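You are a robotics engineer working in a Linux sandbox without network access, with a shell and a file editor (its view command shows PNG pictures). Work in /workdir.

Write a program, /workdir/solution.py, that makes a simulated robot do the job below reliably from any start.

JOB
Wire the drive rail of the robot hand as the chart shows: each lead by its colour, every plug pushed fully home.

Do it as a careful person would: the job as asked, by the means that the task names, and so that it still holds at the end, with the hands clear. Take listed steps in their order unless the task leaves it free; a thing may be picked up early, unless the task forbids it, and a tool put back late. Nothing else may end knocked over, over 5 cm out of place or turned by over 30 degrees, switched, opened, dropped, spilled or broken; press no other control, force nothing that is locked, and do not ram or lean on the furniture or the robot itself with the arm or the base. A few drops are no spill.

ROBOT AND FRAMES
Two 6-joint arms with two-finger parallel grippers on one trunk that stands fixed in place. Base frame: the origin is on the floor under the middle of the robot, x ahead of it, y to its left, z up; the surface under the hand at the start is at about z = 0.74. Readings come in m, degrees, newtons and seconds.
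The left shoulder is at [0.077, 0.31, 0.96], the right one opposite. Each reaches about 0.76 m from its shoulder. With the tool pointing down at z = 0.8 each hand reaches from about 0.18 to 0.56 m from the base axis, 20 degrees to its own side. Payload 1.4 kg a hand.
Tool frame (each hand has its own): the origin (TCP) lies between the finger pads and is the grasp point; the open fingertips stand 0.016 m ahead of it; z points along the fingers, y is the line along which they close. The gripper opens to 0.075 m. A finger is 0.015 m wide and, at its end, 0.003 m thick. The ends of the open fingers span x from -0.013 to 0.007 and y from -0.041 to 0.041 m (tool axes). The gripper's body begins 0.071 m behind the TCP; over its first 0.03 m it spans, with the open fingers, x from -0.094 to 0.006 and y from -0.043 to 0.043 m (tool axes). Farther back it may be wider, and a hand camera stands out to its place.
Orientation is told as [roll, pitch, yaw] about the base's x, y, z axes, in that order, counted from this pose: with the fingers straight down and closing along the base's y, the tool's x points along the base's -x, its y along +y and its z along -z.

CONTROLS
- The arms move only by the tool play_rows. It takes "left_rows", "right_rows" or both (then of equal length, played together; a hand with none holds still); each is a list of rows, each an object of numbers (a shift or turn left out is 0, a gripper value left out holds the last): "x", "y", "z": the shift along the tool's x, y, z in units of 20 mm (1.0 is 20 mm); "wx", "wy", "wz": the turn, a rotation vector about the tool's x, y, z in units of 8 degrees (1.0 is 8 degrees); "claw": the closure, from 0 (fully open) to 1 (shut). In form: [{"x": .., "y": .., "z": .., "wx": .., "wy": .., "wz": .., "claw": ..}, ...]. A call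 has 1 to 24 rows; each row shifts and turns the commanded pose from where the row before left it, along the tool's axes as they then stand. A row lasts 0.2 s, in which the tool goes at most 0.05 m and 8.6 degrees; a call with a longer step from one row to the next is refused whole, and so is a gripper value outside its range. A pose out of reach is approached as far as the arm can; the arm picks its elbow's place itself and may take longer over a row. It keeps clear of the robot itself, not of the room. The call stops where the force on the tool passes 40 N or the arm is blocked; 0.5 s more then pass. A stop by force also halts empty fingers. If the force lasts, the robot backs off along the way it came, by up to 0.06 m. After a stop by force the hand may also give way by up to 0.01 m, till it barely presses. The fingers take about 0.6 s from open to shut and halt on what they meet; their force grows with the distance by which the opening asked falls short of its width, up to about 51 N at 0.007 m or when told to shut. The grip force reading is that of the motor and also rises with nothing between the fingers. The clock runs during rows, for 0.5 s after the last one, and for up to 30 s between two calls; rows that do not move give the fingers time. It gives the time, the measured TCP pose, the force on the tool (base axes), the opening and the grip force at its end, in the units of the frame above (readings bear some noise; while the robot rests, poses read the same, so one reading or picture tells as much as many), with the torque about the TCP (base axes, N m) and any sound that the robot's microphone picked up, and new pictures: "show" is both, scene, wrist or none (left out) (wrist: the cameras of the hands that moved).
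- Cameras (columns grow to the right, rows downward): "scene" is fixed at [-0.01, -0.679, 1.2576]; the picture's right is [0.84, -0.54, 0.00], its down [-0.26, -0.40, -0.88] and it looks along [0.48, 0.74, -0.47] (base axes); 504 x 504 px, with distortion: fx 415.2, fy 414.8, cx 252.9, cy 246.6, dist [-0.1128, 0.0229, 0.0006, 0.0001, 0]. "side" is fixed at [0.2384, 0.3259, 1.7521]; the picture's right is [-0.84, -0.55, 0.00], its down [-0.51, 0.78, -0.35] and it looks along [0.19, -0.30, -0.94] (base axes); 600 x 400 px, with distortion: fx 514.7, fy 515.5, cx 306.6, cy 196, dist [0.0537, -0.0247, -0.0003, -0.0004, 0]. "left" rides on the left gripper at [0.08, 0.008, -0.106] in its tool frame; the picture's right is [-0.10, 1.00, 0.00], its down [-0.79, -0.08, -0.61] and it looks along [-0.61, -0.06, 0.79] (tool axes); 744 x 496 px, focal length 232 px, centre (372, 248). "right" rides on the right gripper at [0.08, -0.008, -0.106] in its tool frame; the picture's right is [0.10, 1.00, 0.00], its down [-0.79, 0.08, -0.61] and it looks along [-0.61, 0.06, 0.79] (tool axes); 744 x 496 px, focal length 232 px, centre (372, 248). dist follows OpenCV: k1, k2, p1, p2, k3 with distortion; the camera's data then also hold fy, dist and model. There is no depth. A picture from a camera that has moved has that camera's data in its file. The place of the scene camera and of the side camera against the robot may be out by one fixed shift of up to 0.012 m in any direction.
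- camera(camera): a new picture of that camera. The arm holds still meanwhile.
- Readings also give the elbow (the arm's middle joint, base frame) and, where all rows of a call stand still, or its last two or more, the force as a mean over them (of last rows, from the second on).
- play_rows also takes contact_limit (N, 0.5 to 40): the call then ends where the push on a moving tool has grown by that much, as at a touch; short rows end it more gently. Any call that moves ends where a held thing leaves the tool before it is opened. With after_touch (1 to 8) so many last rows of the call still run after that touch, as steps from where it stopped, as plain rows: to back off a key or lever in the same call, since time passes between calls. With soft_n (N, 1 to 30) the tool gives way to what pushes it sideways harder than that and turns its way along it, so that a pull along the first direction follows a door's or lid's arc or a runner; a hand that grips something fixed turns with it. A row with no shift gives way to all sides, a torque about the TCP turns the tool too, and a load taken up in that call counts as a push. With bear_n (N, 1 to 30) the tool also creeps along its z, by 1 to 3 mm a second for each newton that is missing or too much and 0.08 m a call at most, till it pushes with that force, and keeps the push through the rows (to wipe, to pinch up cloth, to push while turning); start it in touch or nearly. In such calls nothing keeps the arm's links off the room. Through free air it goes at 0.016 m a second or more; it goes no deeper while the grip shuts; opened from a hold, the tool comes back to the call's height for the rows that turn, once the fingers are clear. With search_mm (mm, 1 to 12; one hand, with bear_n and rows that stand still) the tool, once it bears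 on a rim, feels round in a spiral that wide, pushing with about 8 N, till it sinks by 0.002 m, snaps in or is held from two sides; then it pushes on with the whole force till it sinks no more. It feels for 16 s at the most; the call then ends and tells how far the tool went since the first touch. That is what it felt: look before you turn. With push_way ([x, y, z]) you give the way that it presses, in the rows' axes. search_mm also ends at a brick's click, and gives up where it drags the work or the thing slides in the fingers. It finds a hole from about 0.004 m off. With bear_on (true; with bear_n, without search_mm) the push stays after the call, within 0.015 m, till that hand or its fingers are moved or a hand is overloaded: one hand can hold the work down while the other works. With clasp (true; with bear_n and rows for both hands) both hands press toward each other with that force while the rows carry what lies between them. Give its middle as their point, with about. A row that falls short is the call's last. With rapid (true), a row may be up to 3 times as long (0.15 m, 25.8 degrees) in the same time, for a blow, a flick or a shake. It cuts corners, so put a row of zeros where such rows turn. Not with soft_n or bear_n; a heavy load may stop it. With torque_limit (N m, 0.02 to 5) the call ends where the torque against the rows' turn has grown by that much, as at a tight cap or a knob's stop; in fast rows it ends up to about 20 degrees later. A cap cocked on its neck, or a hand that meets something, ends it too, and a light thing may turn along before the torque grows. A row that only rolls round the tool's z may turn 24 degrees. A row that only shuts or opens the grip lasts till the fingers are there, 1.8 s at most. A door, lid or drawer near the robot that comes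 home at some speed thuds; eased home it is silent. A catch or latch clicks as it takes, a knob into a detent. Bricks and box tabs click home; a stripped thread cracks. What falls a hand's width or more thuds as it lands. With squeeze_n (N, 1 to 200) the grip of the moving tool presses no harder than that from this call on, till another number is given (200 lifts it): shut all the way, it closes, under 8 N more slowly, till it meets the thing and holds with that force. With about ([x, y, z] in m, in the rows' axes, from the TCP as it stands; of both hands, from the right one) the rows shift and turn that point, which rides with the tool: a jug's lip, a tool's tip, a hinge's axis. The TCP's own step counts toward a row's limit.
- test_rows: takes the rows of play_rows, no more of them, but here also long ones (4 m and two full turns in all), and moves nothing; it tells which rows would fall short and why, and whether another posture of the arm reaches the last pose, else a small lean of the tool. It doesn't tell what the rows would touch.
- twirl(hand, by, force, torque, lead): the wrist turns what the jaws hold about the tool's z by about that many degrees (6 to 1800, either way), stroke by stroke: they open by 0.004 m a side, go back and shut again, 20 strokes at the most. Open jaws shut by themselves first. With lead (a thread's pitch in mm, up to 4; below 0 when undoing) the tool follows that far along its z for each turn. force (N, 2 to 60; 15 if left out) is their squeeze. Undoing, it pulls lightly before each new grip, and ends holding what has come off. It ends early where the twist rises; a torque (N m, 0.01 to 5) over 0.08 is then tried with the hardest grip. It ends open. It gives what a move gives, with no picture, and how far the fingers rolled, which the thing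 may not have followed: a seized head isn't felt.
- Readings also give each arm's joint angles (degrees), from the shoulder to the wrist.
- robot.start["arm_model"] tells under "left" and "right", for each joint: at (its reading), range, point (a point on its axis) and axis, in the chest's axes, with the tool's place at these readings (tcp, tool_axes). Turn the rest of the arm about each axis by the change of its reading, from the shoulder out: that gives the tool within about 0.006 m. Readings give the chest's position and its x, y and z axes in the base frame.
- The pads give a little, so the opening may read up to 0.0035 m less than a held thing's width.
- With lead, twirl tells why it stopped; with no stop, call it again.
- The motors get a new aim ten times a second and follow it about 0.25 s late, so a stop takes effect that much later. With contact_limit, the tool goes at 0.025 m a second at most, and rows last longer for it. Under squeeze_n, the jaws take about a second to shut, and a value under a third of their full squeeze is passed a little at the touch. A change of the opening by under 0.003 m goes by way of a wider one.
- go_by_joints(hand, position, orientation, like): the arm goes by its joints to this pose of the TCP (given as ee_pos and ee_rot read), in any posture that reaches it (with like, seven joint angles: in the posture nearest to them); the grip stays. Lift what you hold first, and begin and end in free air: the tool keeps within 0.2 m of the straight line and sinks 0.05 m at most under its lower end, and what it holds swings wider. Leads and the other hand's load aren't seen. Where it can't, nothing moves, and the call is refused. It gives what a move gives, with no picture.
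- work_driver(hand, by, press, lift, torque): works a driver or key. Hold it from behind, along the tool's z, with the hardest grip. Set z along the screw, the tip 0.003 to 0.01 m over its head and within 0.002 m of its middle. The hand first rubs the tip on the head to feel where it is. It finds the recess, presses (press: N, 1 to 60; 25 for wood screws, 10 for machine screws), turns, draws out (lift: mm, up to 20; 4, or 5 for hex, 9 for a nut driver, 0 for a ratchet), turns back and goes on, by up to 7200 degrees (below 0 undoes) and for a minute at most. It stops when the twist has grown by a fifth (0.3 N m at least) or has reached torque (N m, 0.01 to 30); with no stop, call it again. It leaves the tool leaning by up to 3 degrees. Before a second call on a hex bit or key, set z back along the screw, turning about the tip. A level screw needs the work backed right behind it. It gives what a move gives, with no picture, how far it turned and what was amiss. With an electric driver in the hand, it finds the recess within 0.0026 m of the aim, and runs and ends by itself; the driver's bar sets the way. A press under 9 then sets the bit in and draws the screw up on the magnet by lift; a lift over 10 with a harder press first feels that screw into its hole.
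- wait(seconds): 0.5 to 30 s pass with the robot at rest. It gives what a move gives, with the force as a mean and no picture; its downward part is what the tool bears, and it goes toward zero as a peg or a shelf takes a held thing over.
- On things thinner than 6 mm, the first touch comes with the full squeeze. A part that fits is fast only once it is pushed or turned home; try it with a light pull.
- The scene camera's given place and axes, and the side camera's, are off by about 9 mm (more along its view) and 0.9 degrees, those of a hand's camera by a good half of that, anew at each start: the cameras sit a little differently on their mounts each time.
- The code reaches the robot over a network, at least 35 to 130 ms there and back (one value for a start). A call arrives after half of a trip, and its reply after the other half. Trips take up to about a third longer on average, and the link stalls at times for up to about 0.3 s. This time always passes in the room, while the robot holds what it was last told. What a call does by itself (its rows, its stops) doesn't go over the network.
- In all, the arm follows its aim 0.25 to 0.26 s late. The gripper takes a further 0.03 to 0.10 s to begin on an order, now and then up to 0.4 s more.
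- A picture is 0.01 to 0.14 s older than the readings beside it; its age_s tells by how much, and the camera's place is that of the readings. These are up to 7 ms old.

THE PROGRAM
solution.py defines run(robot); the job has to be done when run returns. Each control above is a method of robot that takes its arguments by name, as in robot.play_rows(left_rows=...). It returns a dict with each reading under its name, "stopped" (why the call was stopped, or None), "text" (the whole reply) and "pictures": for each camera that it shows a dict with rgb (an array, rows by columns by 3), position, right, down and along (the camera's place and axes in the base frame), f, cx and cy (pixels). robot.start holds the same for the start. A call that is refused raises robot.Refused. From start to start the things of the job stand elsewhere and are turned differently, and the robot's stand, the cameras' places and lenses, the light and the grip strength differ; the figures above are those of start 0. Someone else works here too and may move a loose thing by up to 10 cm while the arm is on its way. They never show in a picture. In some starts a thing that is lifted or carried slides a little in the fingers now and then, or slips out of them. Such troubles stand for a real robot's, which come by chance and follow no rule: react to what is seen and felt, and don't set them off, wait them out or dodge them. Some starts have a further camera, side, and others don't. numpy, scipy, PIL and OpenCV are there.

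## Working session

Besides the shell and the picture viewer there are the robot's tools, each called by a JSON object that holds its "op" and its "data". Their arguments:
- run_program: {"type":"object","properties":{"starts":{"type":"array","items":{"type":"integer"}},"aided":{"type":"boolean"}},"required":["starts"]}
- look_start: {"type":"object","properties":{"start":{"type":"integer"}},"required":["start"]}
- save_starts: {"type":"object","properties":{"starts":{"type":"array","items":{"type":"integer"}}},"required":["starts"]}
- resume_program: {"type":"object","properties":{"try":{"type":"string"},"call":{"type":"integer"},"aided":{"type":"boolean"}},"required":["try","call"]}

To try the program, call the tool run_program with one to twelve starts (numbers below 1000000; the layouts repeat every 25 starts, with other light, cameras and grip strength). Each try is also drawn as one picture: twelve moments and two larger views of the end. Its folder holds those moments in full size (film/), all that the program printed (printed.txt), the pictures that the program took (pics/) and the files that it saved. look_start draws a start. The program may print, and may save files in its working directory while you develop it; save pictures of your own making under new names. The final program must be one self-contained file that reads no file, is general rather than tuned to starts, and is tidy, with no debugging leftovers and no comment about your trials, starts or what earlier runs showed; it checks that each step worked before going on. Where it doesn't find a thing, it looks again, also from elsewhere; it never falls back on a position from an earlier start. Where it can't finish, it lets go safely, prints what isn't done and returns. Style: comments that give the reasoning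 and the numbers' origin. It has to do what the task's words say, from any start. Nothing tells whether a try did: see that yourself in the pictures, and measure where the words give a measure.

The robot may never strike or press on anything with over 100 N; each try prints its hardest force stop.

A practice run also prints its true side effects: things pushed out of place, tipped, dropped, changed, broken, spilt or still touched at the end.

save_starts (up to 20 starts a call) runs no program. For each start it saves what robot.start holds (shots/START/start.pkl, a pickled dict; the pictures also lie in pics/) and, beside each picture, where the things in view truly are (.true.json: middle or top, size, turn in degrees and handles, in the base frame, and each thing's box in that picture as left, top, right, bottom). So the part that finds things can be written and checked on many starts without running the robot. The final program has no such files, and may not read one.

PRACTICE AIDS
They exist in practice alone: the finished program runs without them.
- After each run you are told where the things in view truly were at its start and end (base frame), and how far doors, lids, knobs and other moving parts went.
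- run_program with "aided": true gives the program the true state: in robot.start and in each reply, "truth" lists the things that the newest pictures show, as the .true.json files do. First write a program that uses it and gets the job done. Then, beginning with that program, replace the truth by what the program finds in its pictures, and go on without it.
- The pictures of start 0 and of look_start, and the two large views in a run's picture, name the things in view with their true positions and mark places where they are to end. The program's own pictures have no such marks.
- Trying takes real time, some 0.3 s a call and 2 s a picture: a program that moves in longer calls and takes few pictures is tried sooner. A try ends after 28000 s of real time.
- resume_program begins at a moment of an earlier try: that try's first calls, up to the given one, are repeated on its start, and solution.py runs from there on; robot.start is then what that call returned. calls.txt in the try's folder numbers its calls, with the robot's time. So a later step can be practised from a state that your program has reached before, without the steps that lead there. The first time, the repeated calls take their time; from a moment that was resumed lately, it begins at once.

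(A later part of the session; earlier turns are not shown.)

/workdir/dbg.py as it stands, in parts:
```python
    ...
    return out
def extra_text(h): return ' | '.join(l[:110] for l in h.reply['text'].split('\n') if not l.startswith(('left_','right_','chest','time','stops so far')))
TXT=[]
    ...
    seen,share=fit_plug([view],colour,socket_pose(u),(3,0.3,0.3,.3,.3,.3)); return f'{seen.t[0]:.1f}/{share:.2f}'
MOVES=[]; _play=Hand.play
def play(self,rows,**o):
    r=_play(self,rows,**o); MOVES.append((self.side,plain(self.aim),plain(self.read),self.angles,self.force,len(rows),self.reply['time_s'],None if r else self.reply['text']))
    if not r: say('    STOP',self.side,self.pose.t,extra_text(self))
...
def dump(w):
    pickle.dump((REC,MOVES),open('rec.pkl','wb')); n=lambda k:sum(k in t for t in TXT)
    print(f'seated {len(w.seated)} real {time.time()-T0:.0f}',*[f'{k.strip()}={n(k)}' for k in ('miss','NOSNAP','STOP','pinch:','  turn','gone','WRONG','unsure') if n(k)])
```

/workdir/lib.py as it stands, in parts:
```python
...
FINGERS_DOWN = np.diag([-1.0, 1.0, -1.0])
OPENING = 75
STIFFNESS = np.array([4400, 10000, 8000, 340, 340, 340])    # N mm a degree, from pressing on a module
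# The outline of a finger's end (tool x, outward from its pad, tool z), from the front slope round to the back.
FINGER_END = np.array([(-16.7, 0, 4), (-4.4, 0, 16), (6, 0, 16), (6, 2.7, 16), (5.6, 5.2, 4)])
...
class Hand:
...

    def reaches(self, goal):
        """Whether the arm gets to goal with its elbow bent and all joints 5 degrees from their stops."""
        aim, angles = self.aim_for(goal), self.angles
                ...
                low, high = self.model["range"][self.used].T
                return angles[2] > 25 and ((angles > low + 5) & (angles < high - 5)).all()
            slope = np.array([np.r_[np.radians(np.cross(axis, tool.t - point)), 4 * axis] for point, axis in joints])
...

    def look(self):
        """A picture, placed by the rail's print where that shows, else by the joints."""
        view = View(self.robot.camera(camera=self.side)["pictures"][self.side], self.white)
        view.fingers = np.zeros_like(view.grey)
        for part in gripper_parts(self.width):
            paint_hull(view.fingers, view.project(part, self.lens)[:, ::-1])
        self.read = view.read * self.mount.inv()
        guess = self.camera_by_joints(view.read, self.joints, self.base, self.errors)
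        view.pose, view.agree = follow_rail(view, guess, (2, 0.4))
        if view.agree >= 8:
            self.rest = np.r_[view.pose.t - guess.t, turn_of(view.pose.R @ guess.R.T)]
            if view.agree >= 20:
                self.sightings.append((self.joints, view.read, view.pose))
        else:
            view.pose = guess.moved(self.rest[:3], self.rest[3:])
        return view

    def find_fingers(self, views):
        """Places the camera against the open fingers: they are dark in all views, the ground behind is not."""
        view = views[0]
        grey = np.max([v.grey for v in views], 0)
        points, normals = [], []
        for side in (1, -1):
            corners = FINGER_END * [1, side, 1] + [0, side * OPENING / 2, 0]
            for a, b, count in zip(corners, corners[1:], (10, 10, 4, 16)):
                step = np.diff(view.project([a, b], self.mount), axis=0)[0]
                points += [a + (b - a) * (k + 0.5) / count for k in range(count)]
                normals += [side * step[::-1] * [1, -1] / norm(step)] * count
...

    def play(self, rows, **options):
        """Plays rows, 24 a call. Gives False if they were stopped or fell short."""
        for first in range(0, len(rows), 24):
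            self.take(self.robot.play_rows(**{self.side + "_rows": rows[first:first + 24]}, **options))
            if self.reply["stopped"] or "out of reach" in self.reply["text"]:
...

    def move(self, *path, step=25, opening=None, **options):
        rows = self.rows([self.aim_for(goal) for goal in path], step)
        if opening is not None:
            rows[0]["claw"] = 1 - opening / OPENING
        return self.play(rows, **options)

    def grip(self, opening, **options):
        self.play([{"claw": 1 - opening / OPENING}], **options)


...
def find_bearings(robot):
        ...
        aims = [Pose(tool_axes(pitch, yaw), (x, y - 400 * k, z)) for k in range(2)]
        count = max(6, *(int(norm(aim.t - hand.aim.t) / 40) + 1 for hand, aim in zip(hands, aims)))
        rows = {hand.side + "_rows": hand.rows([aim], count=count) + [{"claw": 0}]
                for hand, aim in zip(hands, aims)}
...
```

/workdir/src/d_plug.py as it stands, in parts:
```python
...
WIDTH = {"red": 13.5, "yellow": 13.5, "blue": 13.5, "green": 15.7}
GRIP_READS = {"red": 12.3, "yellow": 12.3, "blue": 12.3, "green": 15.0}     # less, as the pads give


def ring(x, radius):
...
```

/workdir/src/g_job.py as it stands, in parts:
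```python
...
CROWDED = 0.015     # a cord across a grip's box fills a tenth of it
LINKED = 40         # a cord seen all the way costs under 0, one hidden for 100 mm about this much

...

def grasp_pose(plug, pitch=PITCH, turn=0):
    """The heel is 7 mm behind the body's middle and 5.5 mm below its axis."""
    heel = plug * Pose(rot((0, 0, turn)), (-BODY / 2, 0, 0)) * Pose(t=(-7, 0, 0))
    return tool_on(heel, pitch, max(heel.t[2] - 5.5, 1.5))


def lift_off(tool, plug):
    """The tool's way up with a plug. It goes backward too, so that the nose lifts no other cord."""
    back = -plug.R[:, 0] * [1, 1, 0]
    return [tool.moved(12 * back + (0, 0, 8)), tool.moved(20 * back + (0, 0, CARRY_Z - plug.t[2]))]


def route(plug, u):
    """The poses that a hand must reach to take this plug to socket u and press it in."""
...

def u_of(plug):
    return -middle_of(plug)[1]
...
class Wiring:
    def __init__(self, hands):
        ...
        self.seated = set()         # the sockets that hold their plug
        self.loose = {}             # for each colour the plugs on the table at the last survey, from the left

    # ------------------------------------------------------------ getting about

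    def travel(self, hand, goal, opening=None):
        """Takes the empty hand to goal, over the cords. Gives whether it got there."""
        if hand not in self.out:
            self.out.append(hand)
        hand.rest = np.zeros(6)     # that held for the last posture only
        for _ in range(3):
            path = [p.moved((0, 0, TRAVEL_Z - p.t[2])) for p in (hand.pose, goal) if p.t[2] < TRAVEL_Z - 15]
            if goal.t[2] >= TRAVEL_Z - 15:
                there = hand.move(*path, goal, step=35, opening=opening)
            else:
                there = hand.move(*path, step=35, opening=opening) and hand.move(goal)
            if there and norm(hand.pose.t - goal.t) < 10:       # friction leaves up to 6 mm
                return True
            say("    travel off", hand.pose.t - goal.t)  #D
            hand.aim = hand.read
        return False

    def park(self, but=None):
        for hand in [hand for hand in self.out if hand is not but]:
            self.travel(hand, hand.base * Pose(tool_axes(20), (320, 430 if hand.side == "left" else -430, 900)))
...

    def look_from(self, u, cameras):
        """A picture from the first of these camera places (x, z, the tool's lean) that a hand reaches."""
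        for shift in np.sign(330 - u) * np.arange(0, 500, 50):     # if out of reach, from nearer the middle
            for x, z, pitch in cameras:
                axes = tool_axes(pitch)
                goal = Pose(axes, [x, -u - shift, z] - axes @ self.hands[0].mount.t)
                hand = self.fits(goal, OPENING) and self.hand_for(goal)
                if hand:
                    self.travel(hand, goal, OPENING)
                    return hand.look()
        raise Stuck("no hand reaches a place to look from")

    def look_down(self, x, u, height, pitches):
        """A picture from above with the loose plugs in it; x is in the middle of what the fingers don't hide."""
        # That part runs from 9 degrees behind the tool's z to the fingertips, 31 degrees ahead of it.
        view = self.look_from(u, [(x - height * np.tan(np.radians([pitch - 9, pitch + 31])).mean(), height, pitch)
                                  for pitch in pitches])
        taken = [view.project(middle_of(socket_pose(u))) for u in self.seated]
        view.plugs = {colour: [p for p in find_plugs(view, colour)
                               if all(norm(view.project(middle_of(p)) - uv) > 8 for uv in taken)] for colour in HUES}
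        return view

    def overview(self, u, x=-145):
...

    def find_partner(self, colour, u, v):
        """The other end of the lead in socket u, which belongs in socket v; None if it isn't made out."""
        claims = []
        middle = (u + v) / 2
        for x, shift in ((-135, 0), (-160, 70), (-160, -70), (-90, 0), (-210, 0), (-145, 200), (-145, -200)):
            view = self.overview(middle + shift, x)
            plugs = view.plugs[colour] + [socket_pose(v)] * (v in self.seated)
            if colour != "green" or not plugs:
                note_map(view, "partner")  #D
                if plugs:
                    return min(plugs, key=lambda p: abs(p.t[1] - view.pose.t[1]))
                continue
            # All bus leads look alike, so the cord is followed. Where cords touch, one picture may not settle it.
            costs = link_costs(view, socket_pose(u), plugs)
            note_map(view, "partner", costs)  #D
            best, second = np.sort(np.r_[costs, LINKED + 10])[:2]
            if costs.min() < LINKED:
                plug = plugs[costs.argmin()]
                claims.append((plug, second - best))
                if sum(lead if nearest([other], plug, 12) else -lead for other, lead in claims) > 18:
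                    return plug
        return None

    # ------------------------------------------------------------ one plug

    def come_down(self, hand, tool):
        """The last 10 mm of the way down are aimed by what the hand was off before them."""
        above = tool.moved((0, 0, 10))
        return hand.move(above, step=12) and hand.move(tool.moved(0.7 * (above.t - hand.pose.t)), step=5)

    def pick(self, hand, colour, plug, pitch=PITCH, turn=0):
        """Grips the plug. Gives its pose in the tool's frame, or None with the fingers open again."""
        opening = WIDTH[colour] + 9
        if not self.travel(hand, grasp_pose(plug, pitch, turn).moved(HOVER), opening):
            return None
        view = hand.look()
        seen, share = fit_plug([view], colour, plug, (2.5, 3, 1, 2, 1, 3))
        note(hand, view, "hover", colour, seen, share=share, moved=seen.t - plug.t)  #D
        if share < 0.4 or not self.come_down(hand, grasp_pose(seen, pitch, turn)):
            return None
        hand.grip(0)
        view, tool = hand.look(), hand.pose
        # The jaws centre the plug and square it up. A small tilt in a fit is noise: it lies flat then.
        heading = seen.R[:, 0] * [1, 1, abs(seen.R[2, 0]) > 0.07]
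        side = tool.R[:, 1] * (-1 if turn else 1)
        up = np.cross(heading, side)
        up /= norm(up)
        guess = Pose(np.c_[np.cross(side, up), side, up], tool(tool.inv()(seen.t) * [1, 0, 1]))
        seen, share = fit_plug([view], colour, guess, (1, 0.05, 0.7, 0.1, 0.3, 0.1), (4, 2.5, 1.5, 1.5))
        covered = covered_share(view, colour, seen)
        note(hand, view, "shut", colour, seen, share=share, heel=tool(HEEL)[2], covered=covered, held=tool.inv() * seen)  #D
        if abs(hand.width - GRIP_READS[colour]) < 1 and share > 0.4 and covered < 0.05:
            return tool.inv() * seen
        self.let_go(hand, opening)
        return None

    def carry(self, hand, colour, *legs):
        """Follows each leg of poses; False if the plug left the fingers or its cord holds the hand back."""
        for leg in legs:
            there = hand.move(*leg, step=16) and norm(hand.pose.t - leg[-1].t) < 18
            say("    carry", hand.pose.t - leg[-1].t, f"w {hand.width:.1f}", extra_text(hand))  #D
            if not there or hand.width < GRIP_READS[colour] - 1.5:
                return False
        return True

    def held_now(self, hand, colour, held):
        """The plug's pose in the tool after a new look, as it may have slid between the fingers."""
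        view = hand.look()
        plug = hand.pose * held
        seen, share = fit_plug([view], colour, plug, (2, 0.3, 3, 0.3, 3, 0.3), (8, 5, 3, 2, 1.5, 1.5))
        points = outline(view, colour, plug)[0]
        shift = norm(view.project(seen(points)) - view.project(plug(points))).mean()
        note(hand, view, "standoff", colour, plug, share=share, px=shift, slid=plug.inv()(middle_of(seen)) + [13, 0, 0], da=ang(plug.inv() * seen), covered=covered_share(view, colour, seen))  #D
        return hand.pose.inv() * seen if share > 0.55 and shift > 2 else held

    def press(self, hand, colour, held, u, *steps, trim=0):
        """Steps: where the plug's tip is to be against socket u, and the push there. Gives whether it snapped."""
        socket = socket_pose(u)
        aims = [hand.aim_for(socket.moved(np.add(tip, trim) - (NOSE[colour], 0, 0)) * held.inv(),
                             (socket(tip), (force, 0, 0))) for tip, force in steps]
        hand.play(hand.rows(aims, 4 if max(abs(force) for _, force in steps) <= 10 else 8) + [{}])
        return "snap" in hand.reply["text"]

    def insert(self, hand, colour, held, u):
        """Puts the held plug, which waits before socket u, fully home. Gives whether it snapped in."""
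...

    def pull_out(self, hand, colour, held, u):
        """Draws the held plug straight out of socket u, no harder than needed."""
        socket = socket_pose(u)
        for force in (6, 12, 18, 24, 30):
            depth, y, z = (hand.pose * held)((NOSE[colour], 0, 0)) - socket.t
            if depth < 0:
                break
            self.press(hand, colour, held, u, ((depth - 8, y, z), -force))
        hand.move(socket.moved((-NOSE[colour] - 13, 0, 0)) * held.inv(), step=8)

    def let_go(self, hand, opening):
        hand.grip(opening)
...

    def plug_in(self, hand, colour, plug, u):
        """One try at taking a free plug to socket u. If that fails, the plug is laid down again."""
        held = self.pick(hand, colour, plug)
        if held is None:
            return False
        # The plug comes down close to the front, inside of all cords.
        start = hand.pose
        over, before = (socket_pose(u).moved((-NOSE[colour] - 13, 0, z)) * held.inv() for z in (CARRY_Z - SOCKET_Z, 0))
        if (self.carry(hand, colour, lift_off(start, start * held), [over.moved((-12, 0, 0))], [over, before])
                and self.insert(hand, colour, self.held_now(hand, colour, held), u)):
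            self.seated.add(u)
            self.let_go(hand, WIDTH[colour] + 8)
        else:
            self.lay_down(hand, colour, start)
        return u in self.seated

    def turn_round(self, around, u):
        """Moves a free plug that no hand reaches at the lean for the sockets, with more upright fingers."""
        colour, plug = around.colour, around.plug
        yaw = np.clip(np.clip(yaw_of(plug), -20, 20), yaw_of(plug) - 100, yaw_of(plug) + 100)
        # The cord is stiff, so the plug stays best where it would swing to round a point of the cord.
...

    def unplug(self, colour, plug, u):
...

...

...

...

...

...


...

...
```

View /workdir/v/a.png

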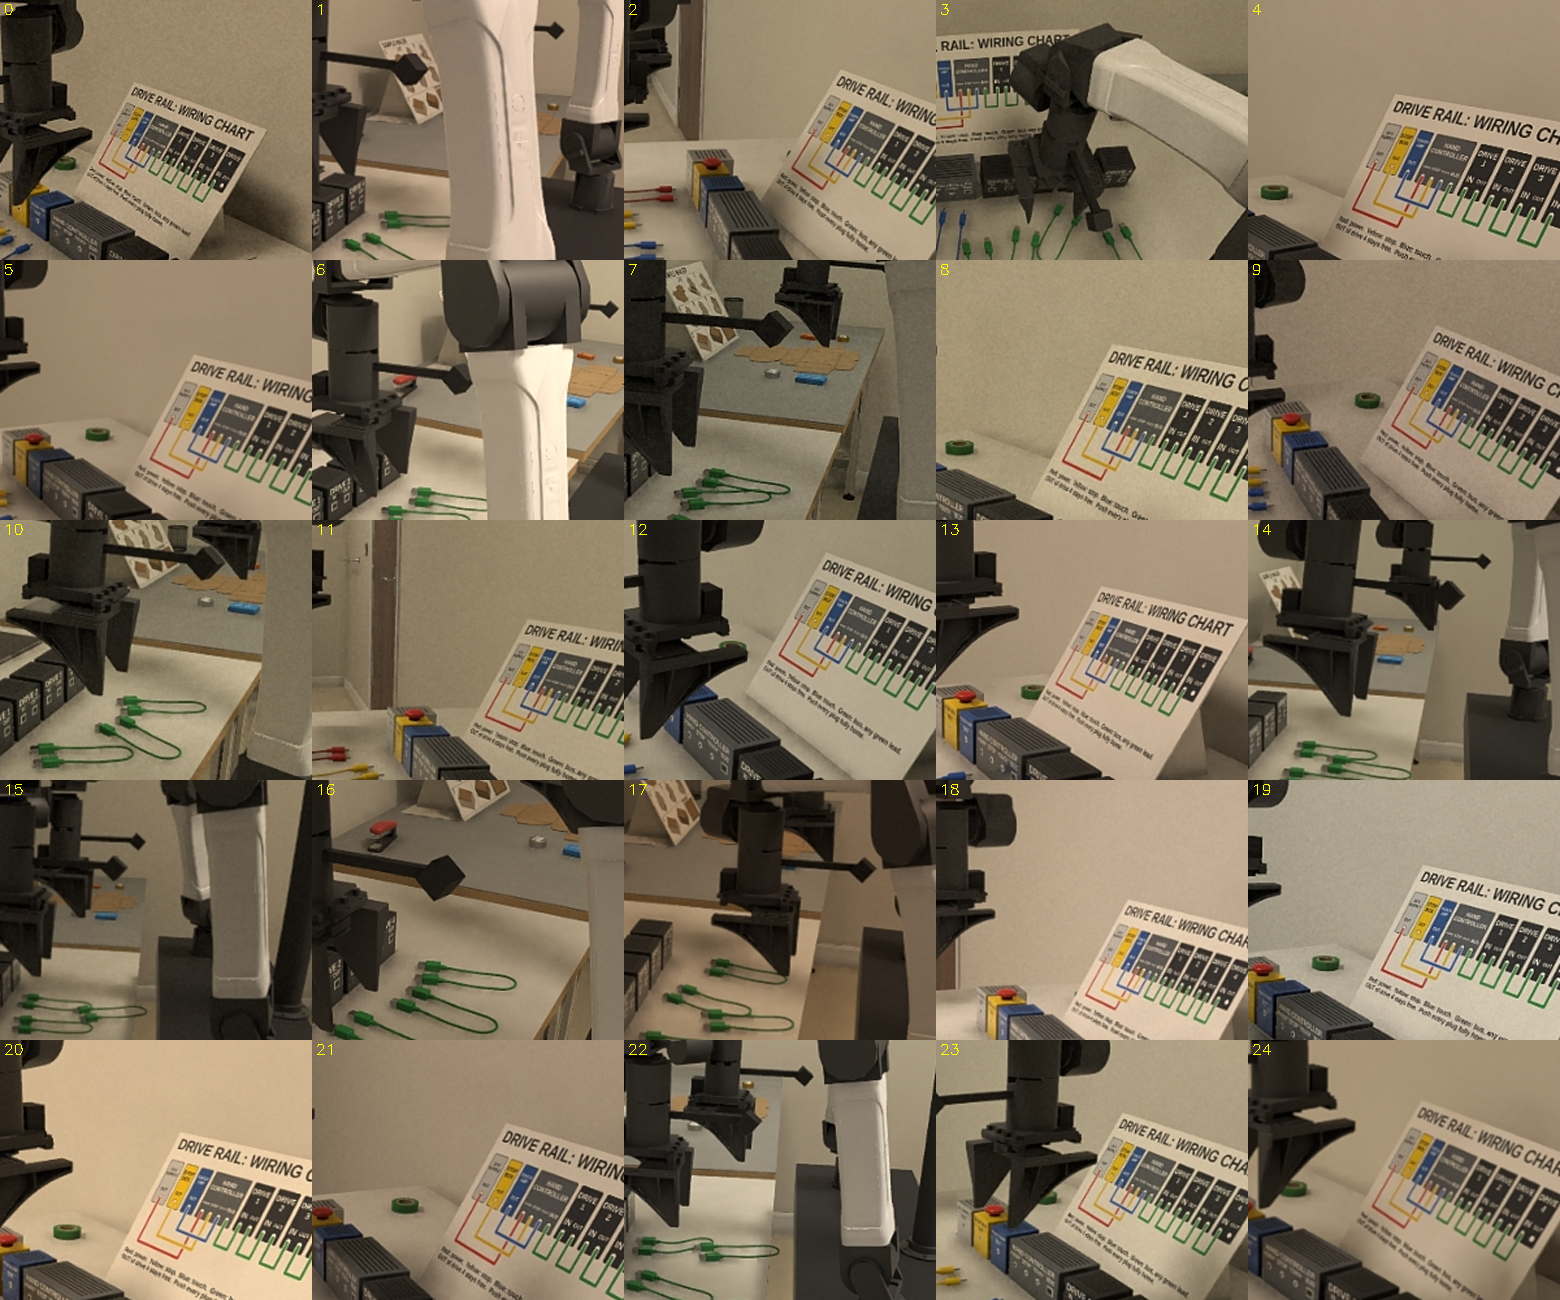

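```bash
cd /workdir && python - <<'E'
import re
def sub(f,a,b):
    s=open(f).read(); assert s.count(a)==1,(f,a[:60],s.count(a)); open(f,'w').write(s.replace(a,b))
F='src/f_hand.py'
sub(F,'''    def reaches(self, goal):
        """Whether the arm gets to goal with its elbow bent and all joints 5 degrees from their stops."""''','''    def reaches(self, goal, elbow=25):
        """Whether the arm gets to goal with its elbow bent that far and all joints 5 degrees from their stops."""''')
sub(F,"return angles[2] > 25 and","return angles[2] > elbow and")
s=open(F).read()
a=s.index('    def look(self):'); b=s.index('    def find_fingers')
s=s[:a]+'''    def look(self):
        """A picture, placed by the rail's print where that shows, else by the joints.

        The soft arm may swing on after its motors rest, so a picture that the print doesn't confirm is retaken.
        """
        for again, reaches in enumerate(((7, 2), (9, 6, 2))):
            if again:
                self.take(self.robot.wait(seconds=1.5))
            view = View(self.robot.camera(camera=self.side)["pictures"][self.side], self.white)
            self.read = view.read * self.mount.inv()
            guess = self.camera_by_joints(view.read, self.joints, self.base, self.errors)
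            view.pose, view.agree = follow_rail(view, guess, (2, 0.4), reaches)
            LOOKS.append((again, view.agree, view.pose.t - guess.t, turn_of(view.pose.R @ guess.R.T), self.angles, view.pose.t))  #D
            if view.agree >= PLACED and norm(view.pose.t - guess.t) < 3.5:
                break
        if view.agree >= PLACED:
            self.rest = np.r_[view.pose.t - guess.t, turn_of(view.pose.R @ guess.R.T)]
            if view.agree >= 20:
                self.sightings.append((self.joints, view.read, view.pose))
        else:
            view.pose = guess.moved(self.rest[:3], self.rest[3:])
        view.fingers = np.zeros_like(view.grey)
        for part in gripper_parts(self.width):
            paint_hull(view.fingers, view.project(part, self.lens)[:, ::-1])
        return view

'''+s[b:]
s=s.replace('OPENING = 75\n','OPENING = 75\nPLACED = 8          # so many patches of the print, of 45 in all, fix a camera to about a millimetre\n')
s=s.replace('''    def move(self, *path, step=25, opening=None, **options):
        rows = self.rows([self.aim_for(goal) for goal in path], step)
        if opening is not None:
            rows[0]["claw"] = 1 - opening / OPENING
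        return self.play(rows, **options)

    def grip(self, opening, **options):
        self.play([{"claw": 1 - opening / OPENING}], **options)
''','''    def move(self, *path, step=25, opening=None, settle=0):
        """Takes the true TCP along path; settle adds so many rows of rest."""
        rows = self.rows([self.aim_for(goal) for goal in path], step)
        if opening is not None:
            rows[0]["claw"] = 1 - opening / OPENING
        return self.play(rows + [{}] * settle)

    def grip(self, opening):
        self.play([{"claw": 1 - opening / OPENING}])
''')
s=s.replace('''    def play(self, rows, **options):''','''    def play(self, rows):''').replace('''rows[first:first + 24]}, **options))''','''rows[first:first + 24]}))''')
s=s.replace('''hand.rows([aim], count=count) + [{"claw": 0}]''','''hand.rows([aim], count=count) + [{"claw": 0}] * 4''')
s=s.replace('''count = max(6, *(int(norm(aim.t - hand.aim.t) / 40) + 1 for hand, aim in zip(hands, aims)))''','''count = max(6, *(int(norm(aim.t - hand.aim.t) / 40) + 1 for hand, aim in zip(hands, aims)))''')
open(F,'w').write(s)
sub('dbg.py',"MOVES=[];","MOVES=[]; LOOKS=[];")
sub('dbg.py',"pickle.dump((REC,MOVES),open('rec.pkl','wb'));","pickle.dump((REC,MOVES),open('rec.pkl','wb')); pickle.dump(LOOKS,open('looks.pkl','wb'));")
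sub('dbg.py',"if not l.startswith(('left_','right_','chest','time','stops so far')))","if not l.startswith(('left_','right_','chest','time','stops so far')) and 'joints allow' not in l)")
E
python -c "
import sys; sys.path.insert(0,'.')
from lib import *
print(len(PATCHES))"
cat > m31.py <<'E'
from rl import *
import sys
for st in sys.argv[2:]:
    L=load_run(sys.argv[1],st)
    a=np.array([m[3] for m in L.M]); z=np.array([m[2][2][2] for m in L.M])
    print(st,'j3 low z',np.percentile(a[z<830,2],[0,2,10,50]),'high z',np.percentile(a[z>=830,2],[0,2,10,50]))
E
python m31.py 14 12 14 15 17 20 21 22
```

```text
55
12 j3 low z [ 70.3  78.2  88.8 105.7] high z [ 33.5  50.2  62.1 102.3]
14 j3 low z [72.3 74.8 78.6 96.1] high z [28.3 37.5 62.5 87.5]
15 j3 low z [ 66.8  72.9  95.2 118.6] high z [ 23.7  56.1  76.1 113. ]
17 j3 low z [ 76.7  78.4  86.2 111.5] high z [18.5 34.5 46.7 93.8]
20 j3 low z [ 72.7  75.2  84.8 104.6] high z [16.7 30.8 58.1 94.7]
21 j3 low z [ 86.1  91.  102.8 127.5] high z [ 51.1  62.   91.1 117.3]
22 j3 low z [ 65.9  74.4  99.  120.3] high z [ 34.1  64.5  80.9 114.3]
```

```bash
cd /workdir && python - <<'E'
def sub(f,a,b):
    s=open(f).read(); assert s.count(a)==1,(f,a[:60],s.count(a)); open(f,'w').write(s.replace(a,b))
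def between(f,a,b,new):
    s=open(f).read(); i=s.index(a); j=s.index(b,i) if b else len(s); open(f,'w').write(s[:i]+new+s[j:])
F='src/f_hand.py'
sub(F,'''    def reaches(self, goal, elbow=25):
        """Whether the arm gets to goal with its elbow bent that far and all joints 5 degrees from their stops."""''','''    def reaches(self, goal):
        """Whether the arm gets to goal with all joints 5 degrees from their stops.

        The elbow has to stay bent by 45 degrees: a straighter arm is slow to come to rest.
        """''')
sub(F,"angles[2] > elbow and","angles[2] > 45 and")
sub(F,"of 45 in all","of 55 in all")
G='src/g_job.py'
between(G,'def grasp_pose','def lift_off','''def grasp_pose(plug, pitch=PITCH, turn=0):
    """The heel is 9 mm behind the body's middle and 5.5 mm below its axis, which leaves 11 mm of pad on it."""
    heel = plug * Pose(rot((0, 0, turn)), (-BODY / 2, 0, 0)) * Pose(t=(-9, 0, 0))
    return tool_on(heel, pitch, max(heel.t[2] - 5.5, 1.5))


def clearance(colour, held):
    """How far the fingers stay from the modules when the plug, held like this, is home; 7 mm if all is exact."""
    x, _, z = held.inv()(gripper_points(GRIP_READS[colour])).T
    return -x[z + SOCKET_Z < FACE_Z[1]].max()


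''')
between(G,'    def travel(','    def park(','''    def travel(self, hand, goal, opening=None):
        """Takes the empty hand to goal, over the cords. Gives whether it got there."""
        if hand not in self.out:
            self.out.append(hand)
        hand.rest = np.zeros(6)     # that held for the last posture only
        for _ in range(3):
            path = [p.moved((0, 0, TRAVEL_Z - p.t[2])) for p in (hand.pose, goal) if p.t[2] < TRAVEL_Z - 15]
            if goal.t[2] >= TRAVEL_Z - 15:
                there = hand.move(*path, goal, step=35, opening=opening, settle=4)
            else:
                there = hand.move(*path, step=35, opening=opening) and hand.move(goal, settle=2)
            if there and norm(hand.pose.t - goal.t) < 10:       # friction leaves up to 6 mm
                return True
            say("    travel off", hand.pose.t - goal.t, hand.aim.t - hand.read.t)  #D
            if norm(hand.aim.t - hand.read.t) > 10:
                hand.aim = hand.read
        return False

''')
between(G,'    def look_from(','    def look_down(','''    def look_from(self, u, cameras):
        """A picture from the first of these camera places (x, z, the tool's lean) that a hand reaches.

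        Where none is reached, or the rail's print doesn't place the picture, places beside them are tried.
        """
        tries = sorted((abs(aside) / 50 + back / 25 + k / 2, aside, back, *camera) for k, camera in enumerate(cameras)
                       for aside in range(-400, 401, 50) for back in (0, 30, 60))
        blind = 0
        for _, aside, back, x, z, pitch in tries:
            axes = tool_axes(pitch)
            goal = Pose(axes, [x - back, -u - aside, z] - axes @ self.hands[0].mount.t)
            hand = self.fits(goal, OPENING) and self.hand_for(goal)
            if hand:
                self.travel(hand, goal, OPENING)
                view = hand.look()
                if view.agree >= PLACED or blind == 3:
                    return view
                say("    blind", goal.t, pitch)  #D
                blind += 1
        raise Stuck("no hand reaches a place to look from")

''')
between(G,'    def find_partner(','    # ------------------------------------------------------------ one plug','''    def find_partner(self, colour, u, v):
        """The other end of the lead in socket u, which belongs in socket v; None if there is no such plug."""
        claims = []

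        def support(plug):
            return sum(lead if nearest([other], plug, 12) else -lead for other, lead in claims)

        middle = (u + v) / 2
        for x, shift in ((-135, 0), (-160, 70), (-160, -70), (-90, 0), (-210, 0), (-145, 200), (-145, -200)):
            view = self.overview(middle + shift, x)
            plugs = view.plugs[colour] + [socket_pose(v)] * (v in self.seated)
            if colour != "green" or not plugs:
                note_map(view, "partner")  #D
                if plugs:
                    return min(plugs, key=lambda p: abs(p.t[1] - view.pose.t[1]))
                continue
            # All bus leads look alike, so the cord is followed. Where cords touch, one picture may not settle
            # it; each then counts by its lead over the next best plug.
            costs = link_costs(view, socket_pose(u), plugs)
            note_map(view, "partner", costs)  #D
            best, second = np.sort(np.r_[costs, LINKED + 10])[:2]
            if costs.min() < 2 * LINKED:
                claims.append((plugs[costs.argmin()], second - best if costs.min() < LINKED else 1))
                if support(claims[-1][0]) > 18:
                    break
        else:
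            say("  unsure", [round(float(support(p))) for p, _ in claims])  #D
        return max((plug for plug, _ in claims), key=support, default=None)

''')
between(G,'    def pick(','    def carry(','''    def pick(self, hand, colour, plug, pitch=PITCH, turn=0):
        """Grips the plug. Gives its pose in the tool's frame, or None with the fingers open again."""
        opening = WIDTH[colour] + 9
        if not self.travel(hand, grasp_pose(plug, pitch, turn).moved(HOVER), opening):
            return None
        view = hand.look()
        seen, share = fit_plug([view], colour, plug, (2.5, 3, 1, 2, 1, 3))
        note(hand, view, "hover", colour, seen, share=share, moved=seen.t - plug.t)  #D
        if share < 0.4:
            return None
        for _ in range(2):
            if not self.come_down(hand, grasp_pose(seen, pitch, turn)):
                break
            hand.grip(0)
            view, tool = hand.look(), hand.pose
            # The jaws centre the plug and square it up. A small tilt in a fit is noise: it lies flat then.
            heading = seen.R[:, 0] * [1, 1, abs(seen.R[2, 0]) > 0.07]
            side = tool.R[:, 1] * (-1 if turn else 1)
            up = np.cross(heading, side)
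            up /= norm(up)
            guess = Pose(np.c_[np.cross(side, up), side, up], tool(tool.inv()(seen.t) * [1, 0, 1]))
            seen, share = fit_plug([view], colour, guess, (1, 0.05, 0.7, 0.1, 0.3, 0.1), (4, 2.5, 1.5, 1.5))
            covered = covered_share(view, colour, seen)
            ahead, _, high = (tool.t - grasp_pose(seen, pitch, turn).t) @ rot((0, 0, yaw_of(seen) + turn))
            note(hand, view, "shut", colour, seen, share=share, heel=tool(HEEL)[2], covered=covered, ahead=ahead, high=high)  #D
            if colour == "green" and abs(hand.width - ON_SIDE_READS) < 0.8:
                self.tip_over(hand, seen)
                return None
            if abs(hand.width - GRIP_READS[colour]) > 1 or share < 0.4 or covered > 0.05:
                break
            if -4.5 < ahead < 3 and high < 2.5:     # else the fingers would meet the module, or hold too little
                return tool.inv() * seen
            hand.grip(opening)
        self.let_go(hand, opening)
        return None

    def tip_over(self, hand, plug):
        """Rolls a held bus plug that lay on its side past its tipping angle of 42 degrees and lets it settle."""
        held = hand.pose.inv() * plug
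        self.last_roll = -self.last_roll        # if the cord's twist undid the last try, the other way helps it
        for roll in self.last_roll * np.array([65, 55, -65, -55]):
            tool = plug * Pose(rot((roll, 0, 0))) * held.inv()
            tool = tool.moved((0, 0, 3 - tool(gripper_points(22))[:, 2].min()))
            path = [hand.pose.moved((0, 0, 20)), tool.moved((0, 0, 12)), tool]
            away = tool.moved(-25 * tool.R[:, 2])
            if self.fits(tool, 22) and all(hand.reaches(pose) for pose in path + [away]):
                say("  tip", roll, (tool * held).t)  #D
                if hand.move(*path[:2], step=10) and hand.move(tool, step=4):
                    hand.grip(22)
                    hand.move(away, step=8)
                break
        self.let_go(hand, 22)

''')
sub(G,'''        self.loose = {}             # for each colour the plugs on the table at the last survey, from the left
''','''        self.loose = {}             # for each colour the plugs on the table at the last survey, from the left
        self.came_from = {}         # for each socket where its plug lay
        self.last_roll = 1
''')
sub('src/d_plug.py','''# less, as the pads give
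''','''# less, as the pads give
ON_SIDE_READS = 13.3        # a bus plug gripped across its height of 14 mm
''')
between(G,'    def held_now(','    def press(','''    def held_now(self, hand, colour, held):
        """The plug's pose in the tool after a new look, as it may have slid between the fingers.

        From behind, a fit is good to only 5 degrees and 4 mm along the plug, so it counts only if the old
        pose clearly fails to match.
        """
        view = hand.look()
        plug = seen = hand.pose * held
        before = fit_plug([view], colour, plug, [0.3] * 6, (1.5,))[1]
        for reaches in ((8, 5, 3, 2, 1.5), (3, 2, 1.5), (3, 2, 1.5)):
            seen, share = fit_plug([view], colour, seen, (2, 0.3, 3, 0.3, 4, 0.3), reaches)
        points = outline(view, colour, plug)[0]
        shift = norm(view.project(seen(points)) - view.project(plug(points))).mean()
        tilt = norm(turn_of(seen.R @ plug.R.T))
        slid = share > max(0.55, before + 0.2) and (shift > 2.5 or tilt > 6)
        note(hand, view, "standoff", colour, plug, before=before, share=share, px=shift, off=plug.inv()(middle_of(seen)) + [13, 0, 0], da=ang(plug.inv() * seen)[1], SLID=slid * "slid!", clear=clearance(colour, hand.pose.inv() * seen if slid else held))  #D
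        return hand.pose.inv() * seen if slid else held

''')
between(G,'    def insert(','    def pull_out(','''    def enter(self, hand, colour, held, u):
        """Finds socket u with the plug that waits before it. Gives the plug's pose in the tool once it is in."""
        for y, z in ((0, 0), (0, 0), (0, -1.3), (0, 1.3), (1.3, 0), (-1.3, 0), (0, -2.6), (0, 2.6)):
            if hand.width < GRIP_READS[colour] - 1.5:
                break
            held = self.held_now(hand, colour, held)
            if clearance(colour, held) < 1.5 or not hand.reaches(tool_at(colour, held, u, (NOSE[colour] + 10, 0, 0))):
                break
            # The joints' friction makes the hand trail by a steady amount as long as it keeps going ahead.
            self.trim = np.zeros(3)
            for x in (-9, -5, -2):
                hand.move(tool_at(colour, held, u, self.trim + (x, y, z)), step=4)
                self.trim += 0.75 * ((x, y, z) - tip_at(hand, colour, held, u))
            say("    at", tip_at(hand, colour, held, u))  #D
            self.press(hand, colour, held, u, ((2.5, y, z), 0), ((3.5, y, z), 5), ((5, y, z), 10))
            if tip_at(hand, colour, held, u)[0] > 4.3:      # against the front, the arm gives 3 mm under 10 N
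                return held
            say("    miss")  #D
            self.press(hand, colour, held, u, (tip_at(hand, colour, held, u), 0))
            hand.move(tool_at(colour, held, u, (-13, y, z)), step=8)
        return None

    def push_home(self, hand, colour, held, u):
        """Presses harder step by step, to one step beyond the latch's snap. Gives whether it snapped."""
        snapped = False
        for force in (16, 21, 26, 31, 35):      # the robot stops itself at 40 N
            depth, y, z = tip_at(hand, colour, held, u)
            last = snapped or (u in self.seated and force > 21)
            snapped |= self.press(hand, colour, held, u, ((min(depth + 2, NOSE[colour] + 1), y, z), force))
            if last:
                break
        self.press(hand, colour, held, u, (tip_at(hand, colour, held, u) - self.trim, 0))
        say("    in" if snapped else "    again" if u in self.seated else "    NOSNAP")  #D
        return snapped

''')
between(G,'    def press(','    def enter(','''    def press(self, hand, colour, held, u, *steps):
        """Steps: where the plug's tip is to be against socket u, and the push there. Gives whether it snapped."""
        aims = [hand.aim_for(tool_at(colour, held, u, self.trim + tip), (socket_pose(u)(tip), (force, 0, 0)))
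                for tip, force in steps]
        hand.play(hand.rows(aims, 4 if max(abs(force) for _, force in steps) <= 10 else 8) + [{}])
        say(f"     F{steps[-1][1]} {tip_at(hand, colour, held, u)}{'S' * ('snap' in hand.reply['text'])}")  #D
        return "snap" in hand.reply["text"]

''')
between(G,'    def pull_out(','    def let_go(','''    def pull_out(self, hand, colour, held, u):
        """Draws the held plug straight out of socket u, no harder than needed."""
        self.trim = np.zeros(3)
        for force in (6, 12, 18, 24, 30):
            depth, y, z = tip_at(hand, colour, held, u)
            if depth < -8:      # under the pull the readings run up to 8 mm ahead of the plug
                break
            self.press(hand, colour, held, u, ((depth - 4, y, z), -force))
        hand.move(tool_at(colour, held, u, (-13, 0, 0)), step=8)

''')
between(G,'    def plug_in(','    def turn_round(','''    def plug_in(self, hand, colour, plug, u):
        """One try at taking a free plug to socket u. If that fails, the plug is laid down again."""
        held = self.pick(hand, colour, plug)
        if held is None:
            return False
        # The plug comes down close to the front, inside of all cords.
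        start = hand.pose
        over, before = (tool_at(colour, held, u, (-13, 0, z)) for z in (CARRY_Z - SOCKET_Z, 0))
        if self.carry(hand, colour, lift_off(start, start * held), [over.moved((-12, 0, 0))], [over, before]):
            held = self.enter(hand, colour, held, u)
            if held and self.push_home(hand, colour, held, u):
                self.seated.add(u)
                self.came_from[u] = plug
                self.let_go(hand, WIDTH[colour] + 8)
                return True
            if held:
                note(hand, hand.look(), "home", colour, hand.pose * held)  #D
                self.pull_out(hand, colour, held, u)
        self.lay_down(hand, colour, start)
        return False

''')
between(G,'    def unplug(','    # ------------------------------------------------------------ the leads','''    def grip_seated(self, colour, u, gap, *onward):
        """Grips the plug that stands gap mm out of socket u. Gives the hand and the plug's pose in the tool."""
        plug = socket_pose(u).moved((-gap, 0, 0))
        grasp = grasp_pose(plug).moved((-1, 0, 0))
        hand = self.hand_for(grasp.moved(HOVER), grasp.moved((10, 0, 0)), *onward)
        if hand and self.travel(hand, grasp.moved(HOVER), WIDTH[colour] + 9):
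            hand.look()
            if self.come_down(hand, grasp):
                hand.grip(0)
                view = hand.look()
                note(hand, view, "seated", colour, plug, off=hand.pose.t - grasp.t)  #D
                if abs(hand.width - GRIP_READS[colour]) < 1:
                    self.trim = np.zeros(3)
                    return hand, hand.pose.inv() * plug
            self.let_go(hand, WIDTH[colour] + 9)
        return None, None

    def unplug(self, colour, u):
        """Takes the plug out of socket u and lays it where it came from."""
        place = grasp_pose(self.came_from[u])
        hand, held = self.grip_seated(colour, u, 0, place)
        if hand:
            self.seated.discard(u)
            self.pull_out(hand, colour, held, u)
            self.lay_down(hand, colour, place)

''')
sub(G,'''def u_of(plug):''','''def tool_at(colour, held, u, tip):
    """The tool's pose that puts the held plug square before socket u, its tip so far from the socket's mouth."""
    return socket_pose(u).moved(np.subtract(tip, (NOSE[colour], 0, 0))) * held.inv()


def tip_at(hand, colour, held, u):
    """Where the readings put the held plug's tip, from the mouth of socket u."""
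    return (hand.pose * held)((NOSE[colour], 0, 0)) - socket_pose(u).t


def u_of(plug):''')
sub(G,'''        self.last_roll = 1
''','''        self.last_roll = 1
        self.trim = np.zeros(3)     # by how much the hand trails its aim on the way into a socket
''')
between(G,'    def wire(self',None,'''    def wire(self, lead, todo):
        """Seats both ends of a lead, or gives up after nine tries in a row without a plug seated."""
        colour, left, right = lead
        failures, swaps, plug = 0, 0, None
        while not {left, right} <= self.seated and failures < 9:
            if left in self.seated or right in self.seated:
                done, u = (left, right) if left in self.seated else (right, left)
                plug = plug or self.find_partner(colour, done, u)
            else:
                if failures:
                    self.survey(((0, 0), (40, 80), (-40, -80))[(failures - 1) % 3])
                plug, u = self.first_move(lead, todo)
            failures = 0 if plug and self.seat(colour, plug, u, failures) else failures + (1 if plug else 3)
            plug = None
            if colour == "green" and {left, right} <= self.seated and swaps < 3:
                # With both ends raised the cord shows better: it has to lead from the one socket to the other.
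                other = self.find_partner(colour, done, u)
                if other and not nearest([other], socket_pose(u), 1):
                    say("  PAIR WRONG")  #D
                    self.unplug(colour, u)
                    swaps, plug = swaps + 1, other

    def measure_gaps(self):
        """How far each seated plug stands out, seen from above, where its back end shows against the table.

        A socket in which no plug shows is left out.
        """
        found = {}
        for middle in (40, 200, 380, 590):
            view = self.look_from(middle, [(x, 220, pitch) for x in (-80, -110) for pitch in (15, 22)])
            view.plugs = {}; note_map(view, "end")  #D
            for colour, *sockets in LEADS:
                for u in self.seated.intersection(sockets):
                    if abs(view.pose.t[1] + u) < 160:
                        fits = [fit_plug([view], colour, socket_pose(u).moved((x, 0, 0)), [3] + [0.3] * 5)
                                for x in (0, -6)]
                        seen, share = max(fits, key=lambda fit: fit[1])
                        found[u] = max(found.get(u, (0, 0)), (share, -seen.t[0]))
        say("  seats", *[f"{u}: {gap:.1f}/{share:.2f}" for u, (share, gap) in sorted(found.items())])  #D
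        return {u: gap for u, (share, gap) in found.items() if share > 0.25}

    def check_seats(self):
        """Pushes home once more what stands out. Gives the sockets whose plugs still do after two such rounds."""
        for last in (False, False, True):
            gaps = self.measure_gaps()
            self.seated &= set(gaps)
            proud = {u: gap for u, gap in gaps.items() if gap > HOME}
            if last or not proud:
                return set(proud)
            for u, gap in proud.items():
                colour = next(lead[0] for lead in LEADS if u in lead[1:])
                hand, held = self.grip_seated(colour, u, gap)
                if hand:
                    self.push_home(hand, colour, held, u)
                    self.let_go(hand, WIDTH[colour] + 8)

    def wire_all(self):
        """Wires all leads, coming back twice to what failed. Gives the sockets whose plugs aren't fully home."""
        for _ in range(3):
            todo = [lead for lead in LEADS if not set(lead[1:]) <= self.seated]
            while todo:
                self.survey()
                lead = self.next_lead(todo)
                say("==", lead)  #D
                self.wire(lead, todo)
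                todo.remove(lead)
                if lead[0] == "green" and len(self.seated.intersection(lead[1:])) == 1:
                    todo = [other for other in todo if other[0] != "green"]     # they might take its free end
            proud = self.check_seats()
            if len(self.seated) == 2 * len(LEADS):
                break
        return proud


class Stuck(Exception):
    pass


def run(robot):
    hands = find_bearings(robot)
    wiring = Wiring(hands)
    try:  #D
        wiring.wire_all()
        wiring.park()
    finally:  #D
        dump(wiring)  #D
''')
sub(G,'''LINKED = 40 ''','''HOME = 0.6          # a plug's gap is measured to about this many mm
LINKED = 40 ''')
sub('dbg.py',"('miss','NOSNAP','STOP','pinch:','  turn','gone','WRONG','unsure')","('miss','NOSNAP','STOP','pinch:','  turn','gone','WRONG','unsure','slid!','  tip ','again','blind')")
sub('dbg.py',"def play(self,rows,**o):\n    r=_play(self,rows,**o)","def play(self,rows):\n    r=_play(self,rows)")
E
./build.sh dbg.py && python undef.py solution.py; cat undef.py | head -30
```

```text
undefined {}
import ast,sys,builtins
src=open(sys.argv[1]).read(); t=ast.parse(src); d=set(dir(builtins)); used={}
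for n in ast.walk(t):
    if isinstance(n,(ast.FunctionDef,ast.ClassDef)): d.add(n.name)
    elif isinstance(n,ast.arg): d.add(n.arg)
    elif isinstance(n,ast.alias): d.add((n.asname or n.name).split('.')[0])
    elif isinstance(n,ast.ExceptHandler) and n.name: d.add(n.name)
    elif isinstance(n,ast.Name):
        if isinstance(n.ctx,ast.Load): used[n.id]=n.lineno
        else: d.add(n.id)
print('undefined',{k:v for k,v in used.items() if k not in d})
```

```bash
cd /workdir && sed -i 's/if depth < -8:      # under the pull the readings run up to 8 mm ahead of the plug/if depth < -4:      # under the pull the readings run some mm ahead of the plug/' src/g_job.py && ./build.sh dbg.py && python undef.py solution.py && cp solution.py sol_v4.py
```

```text
undefined {}
```

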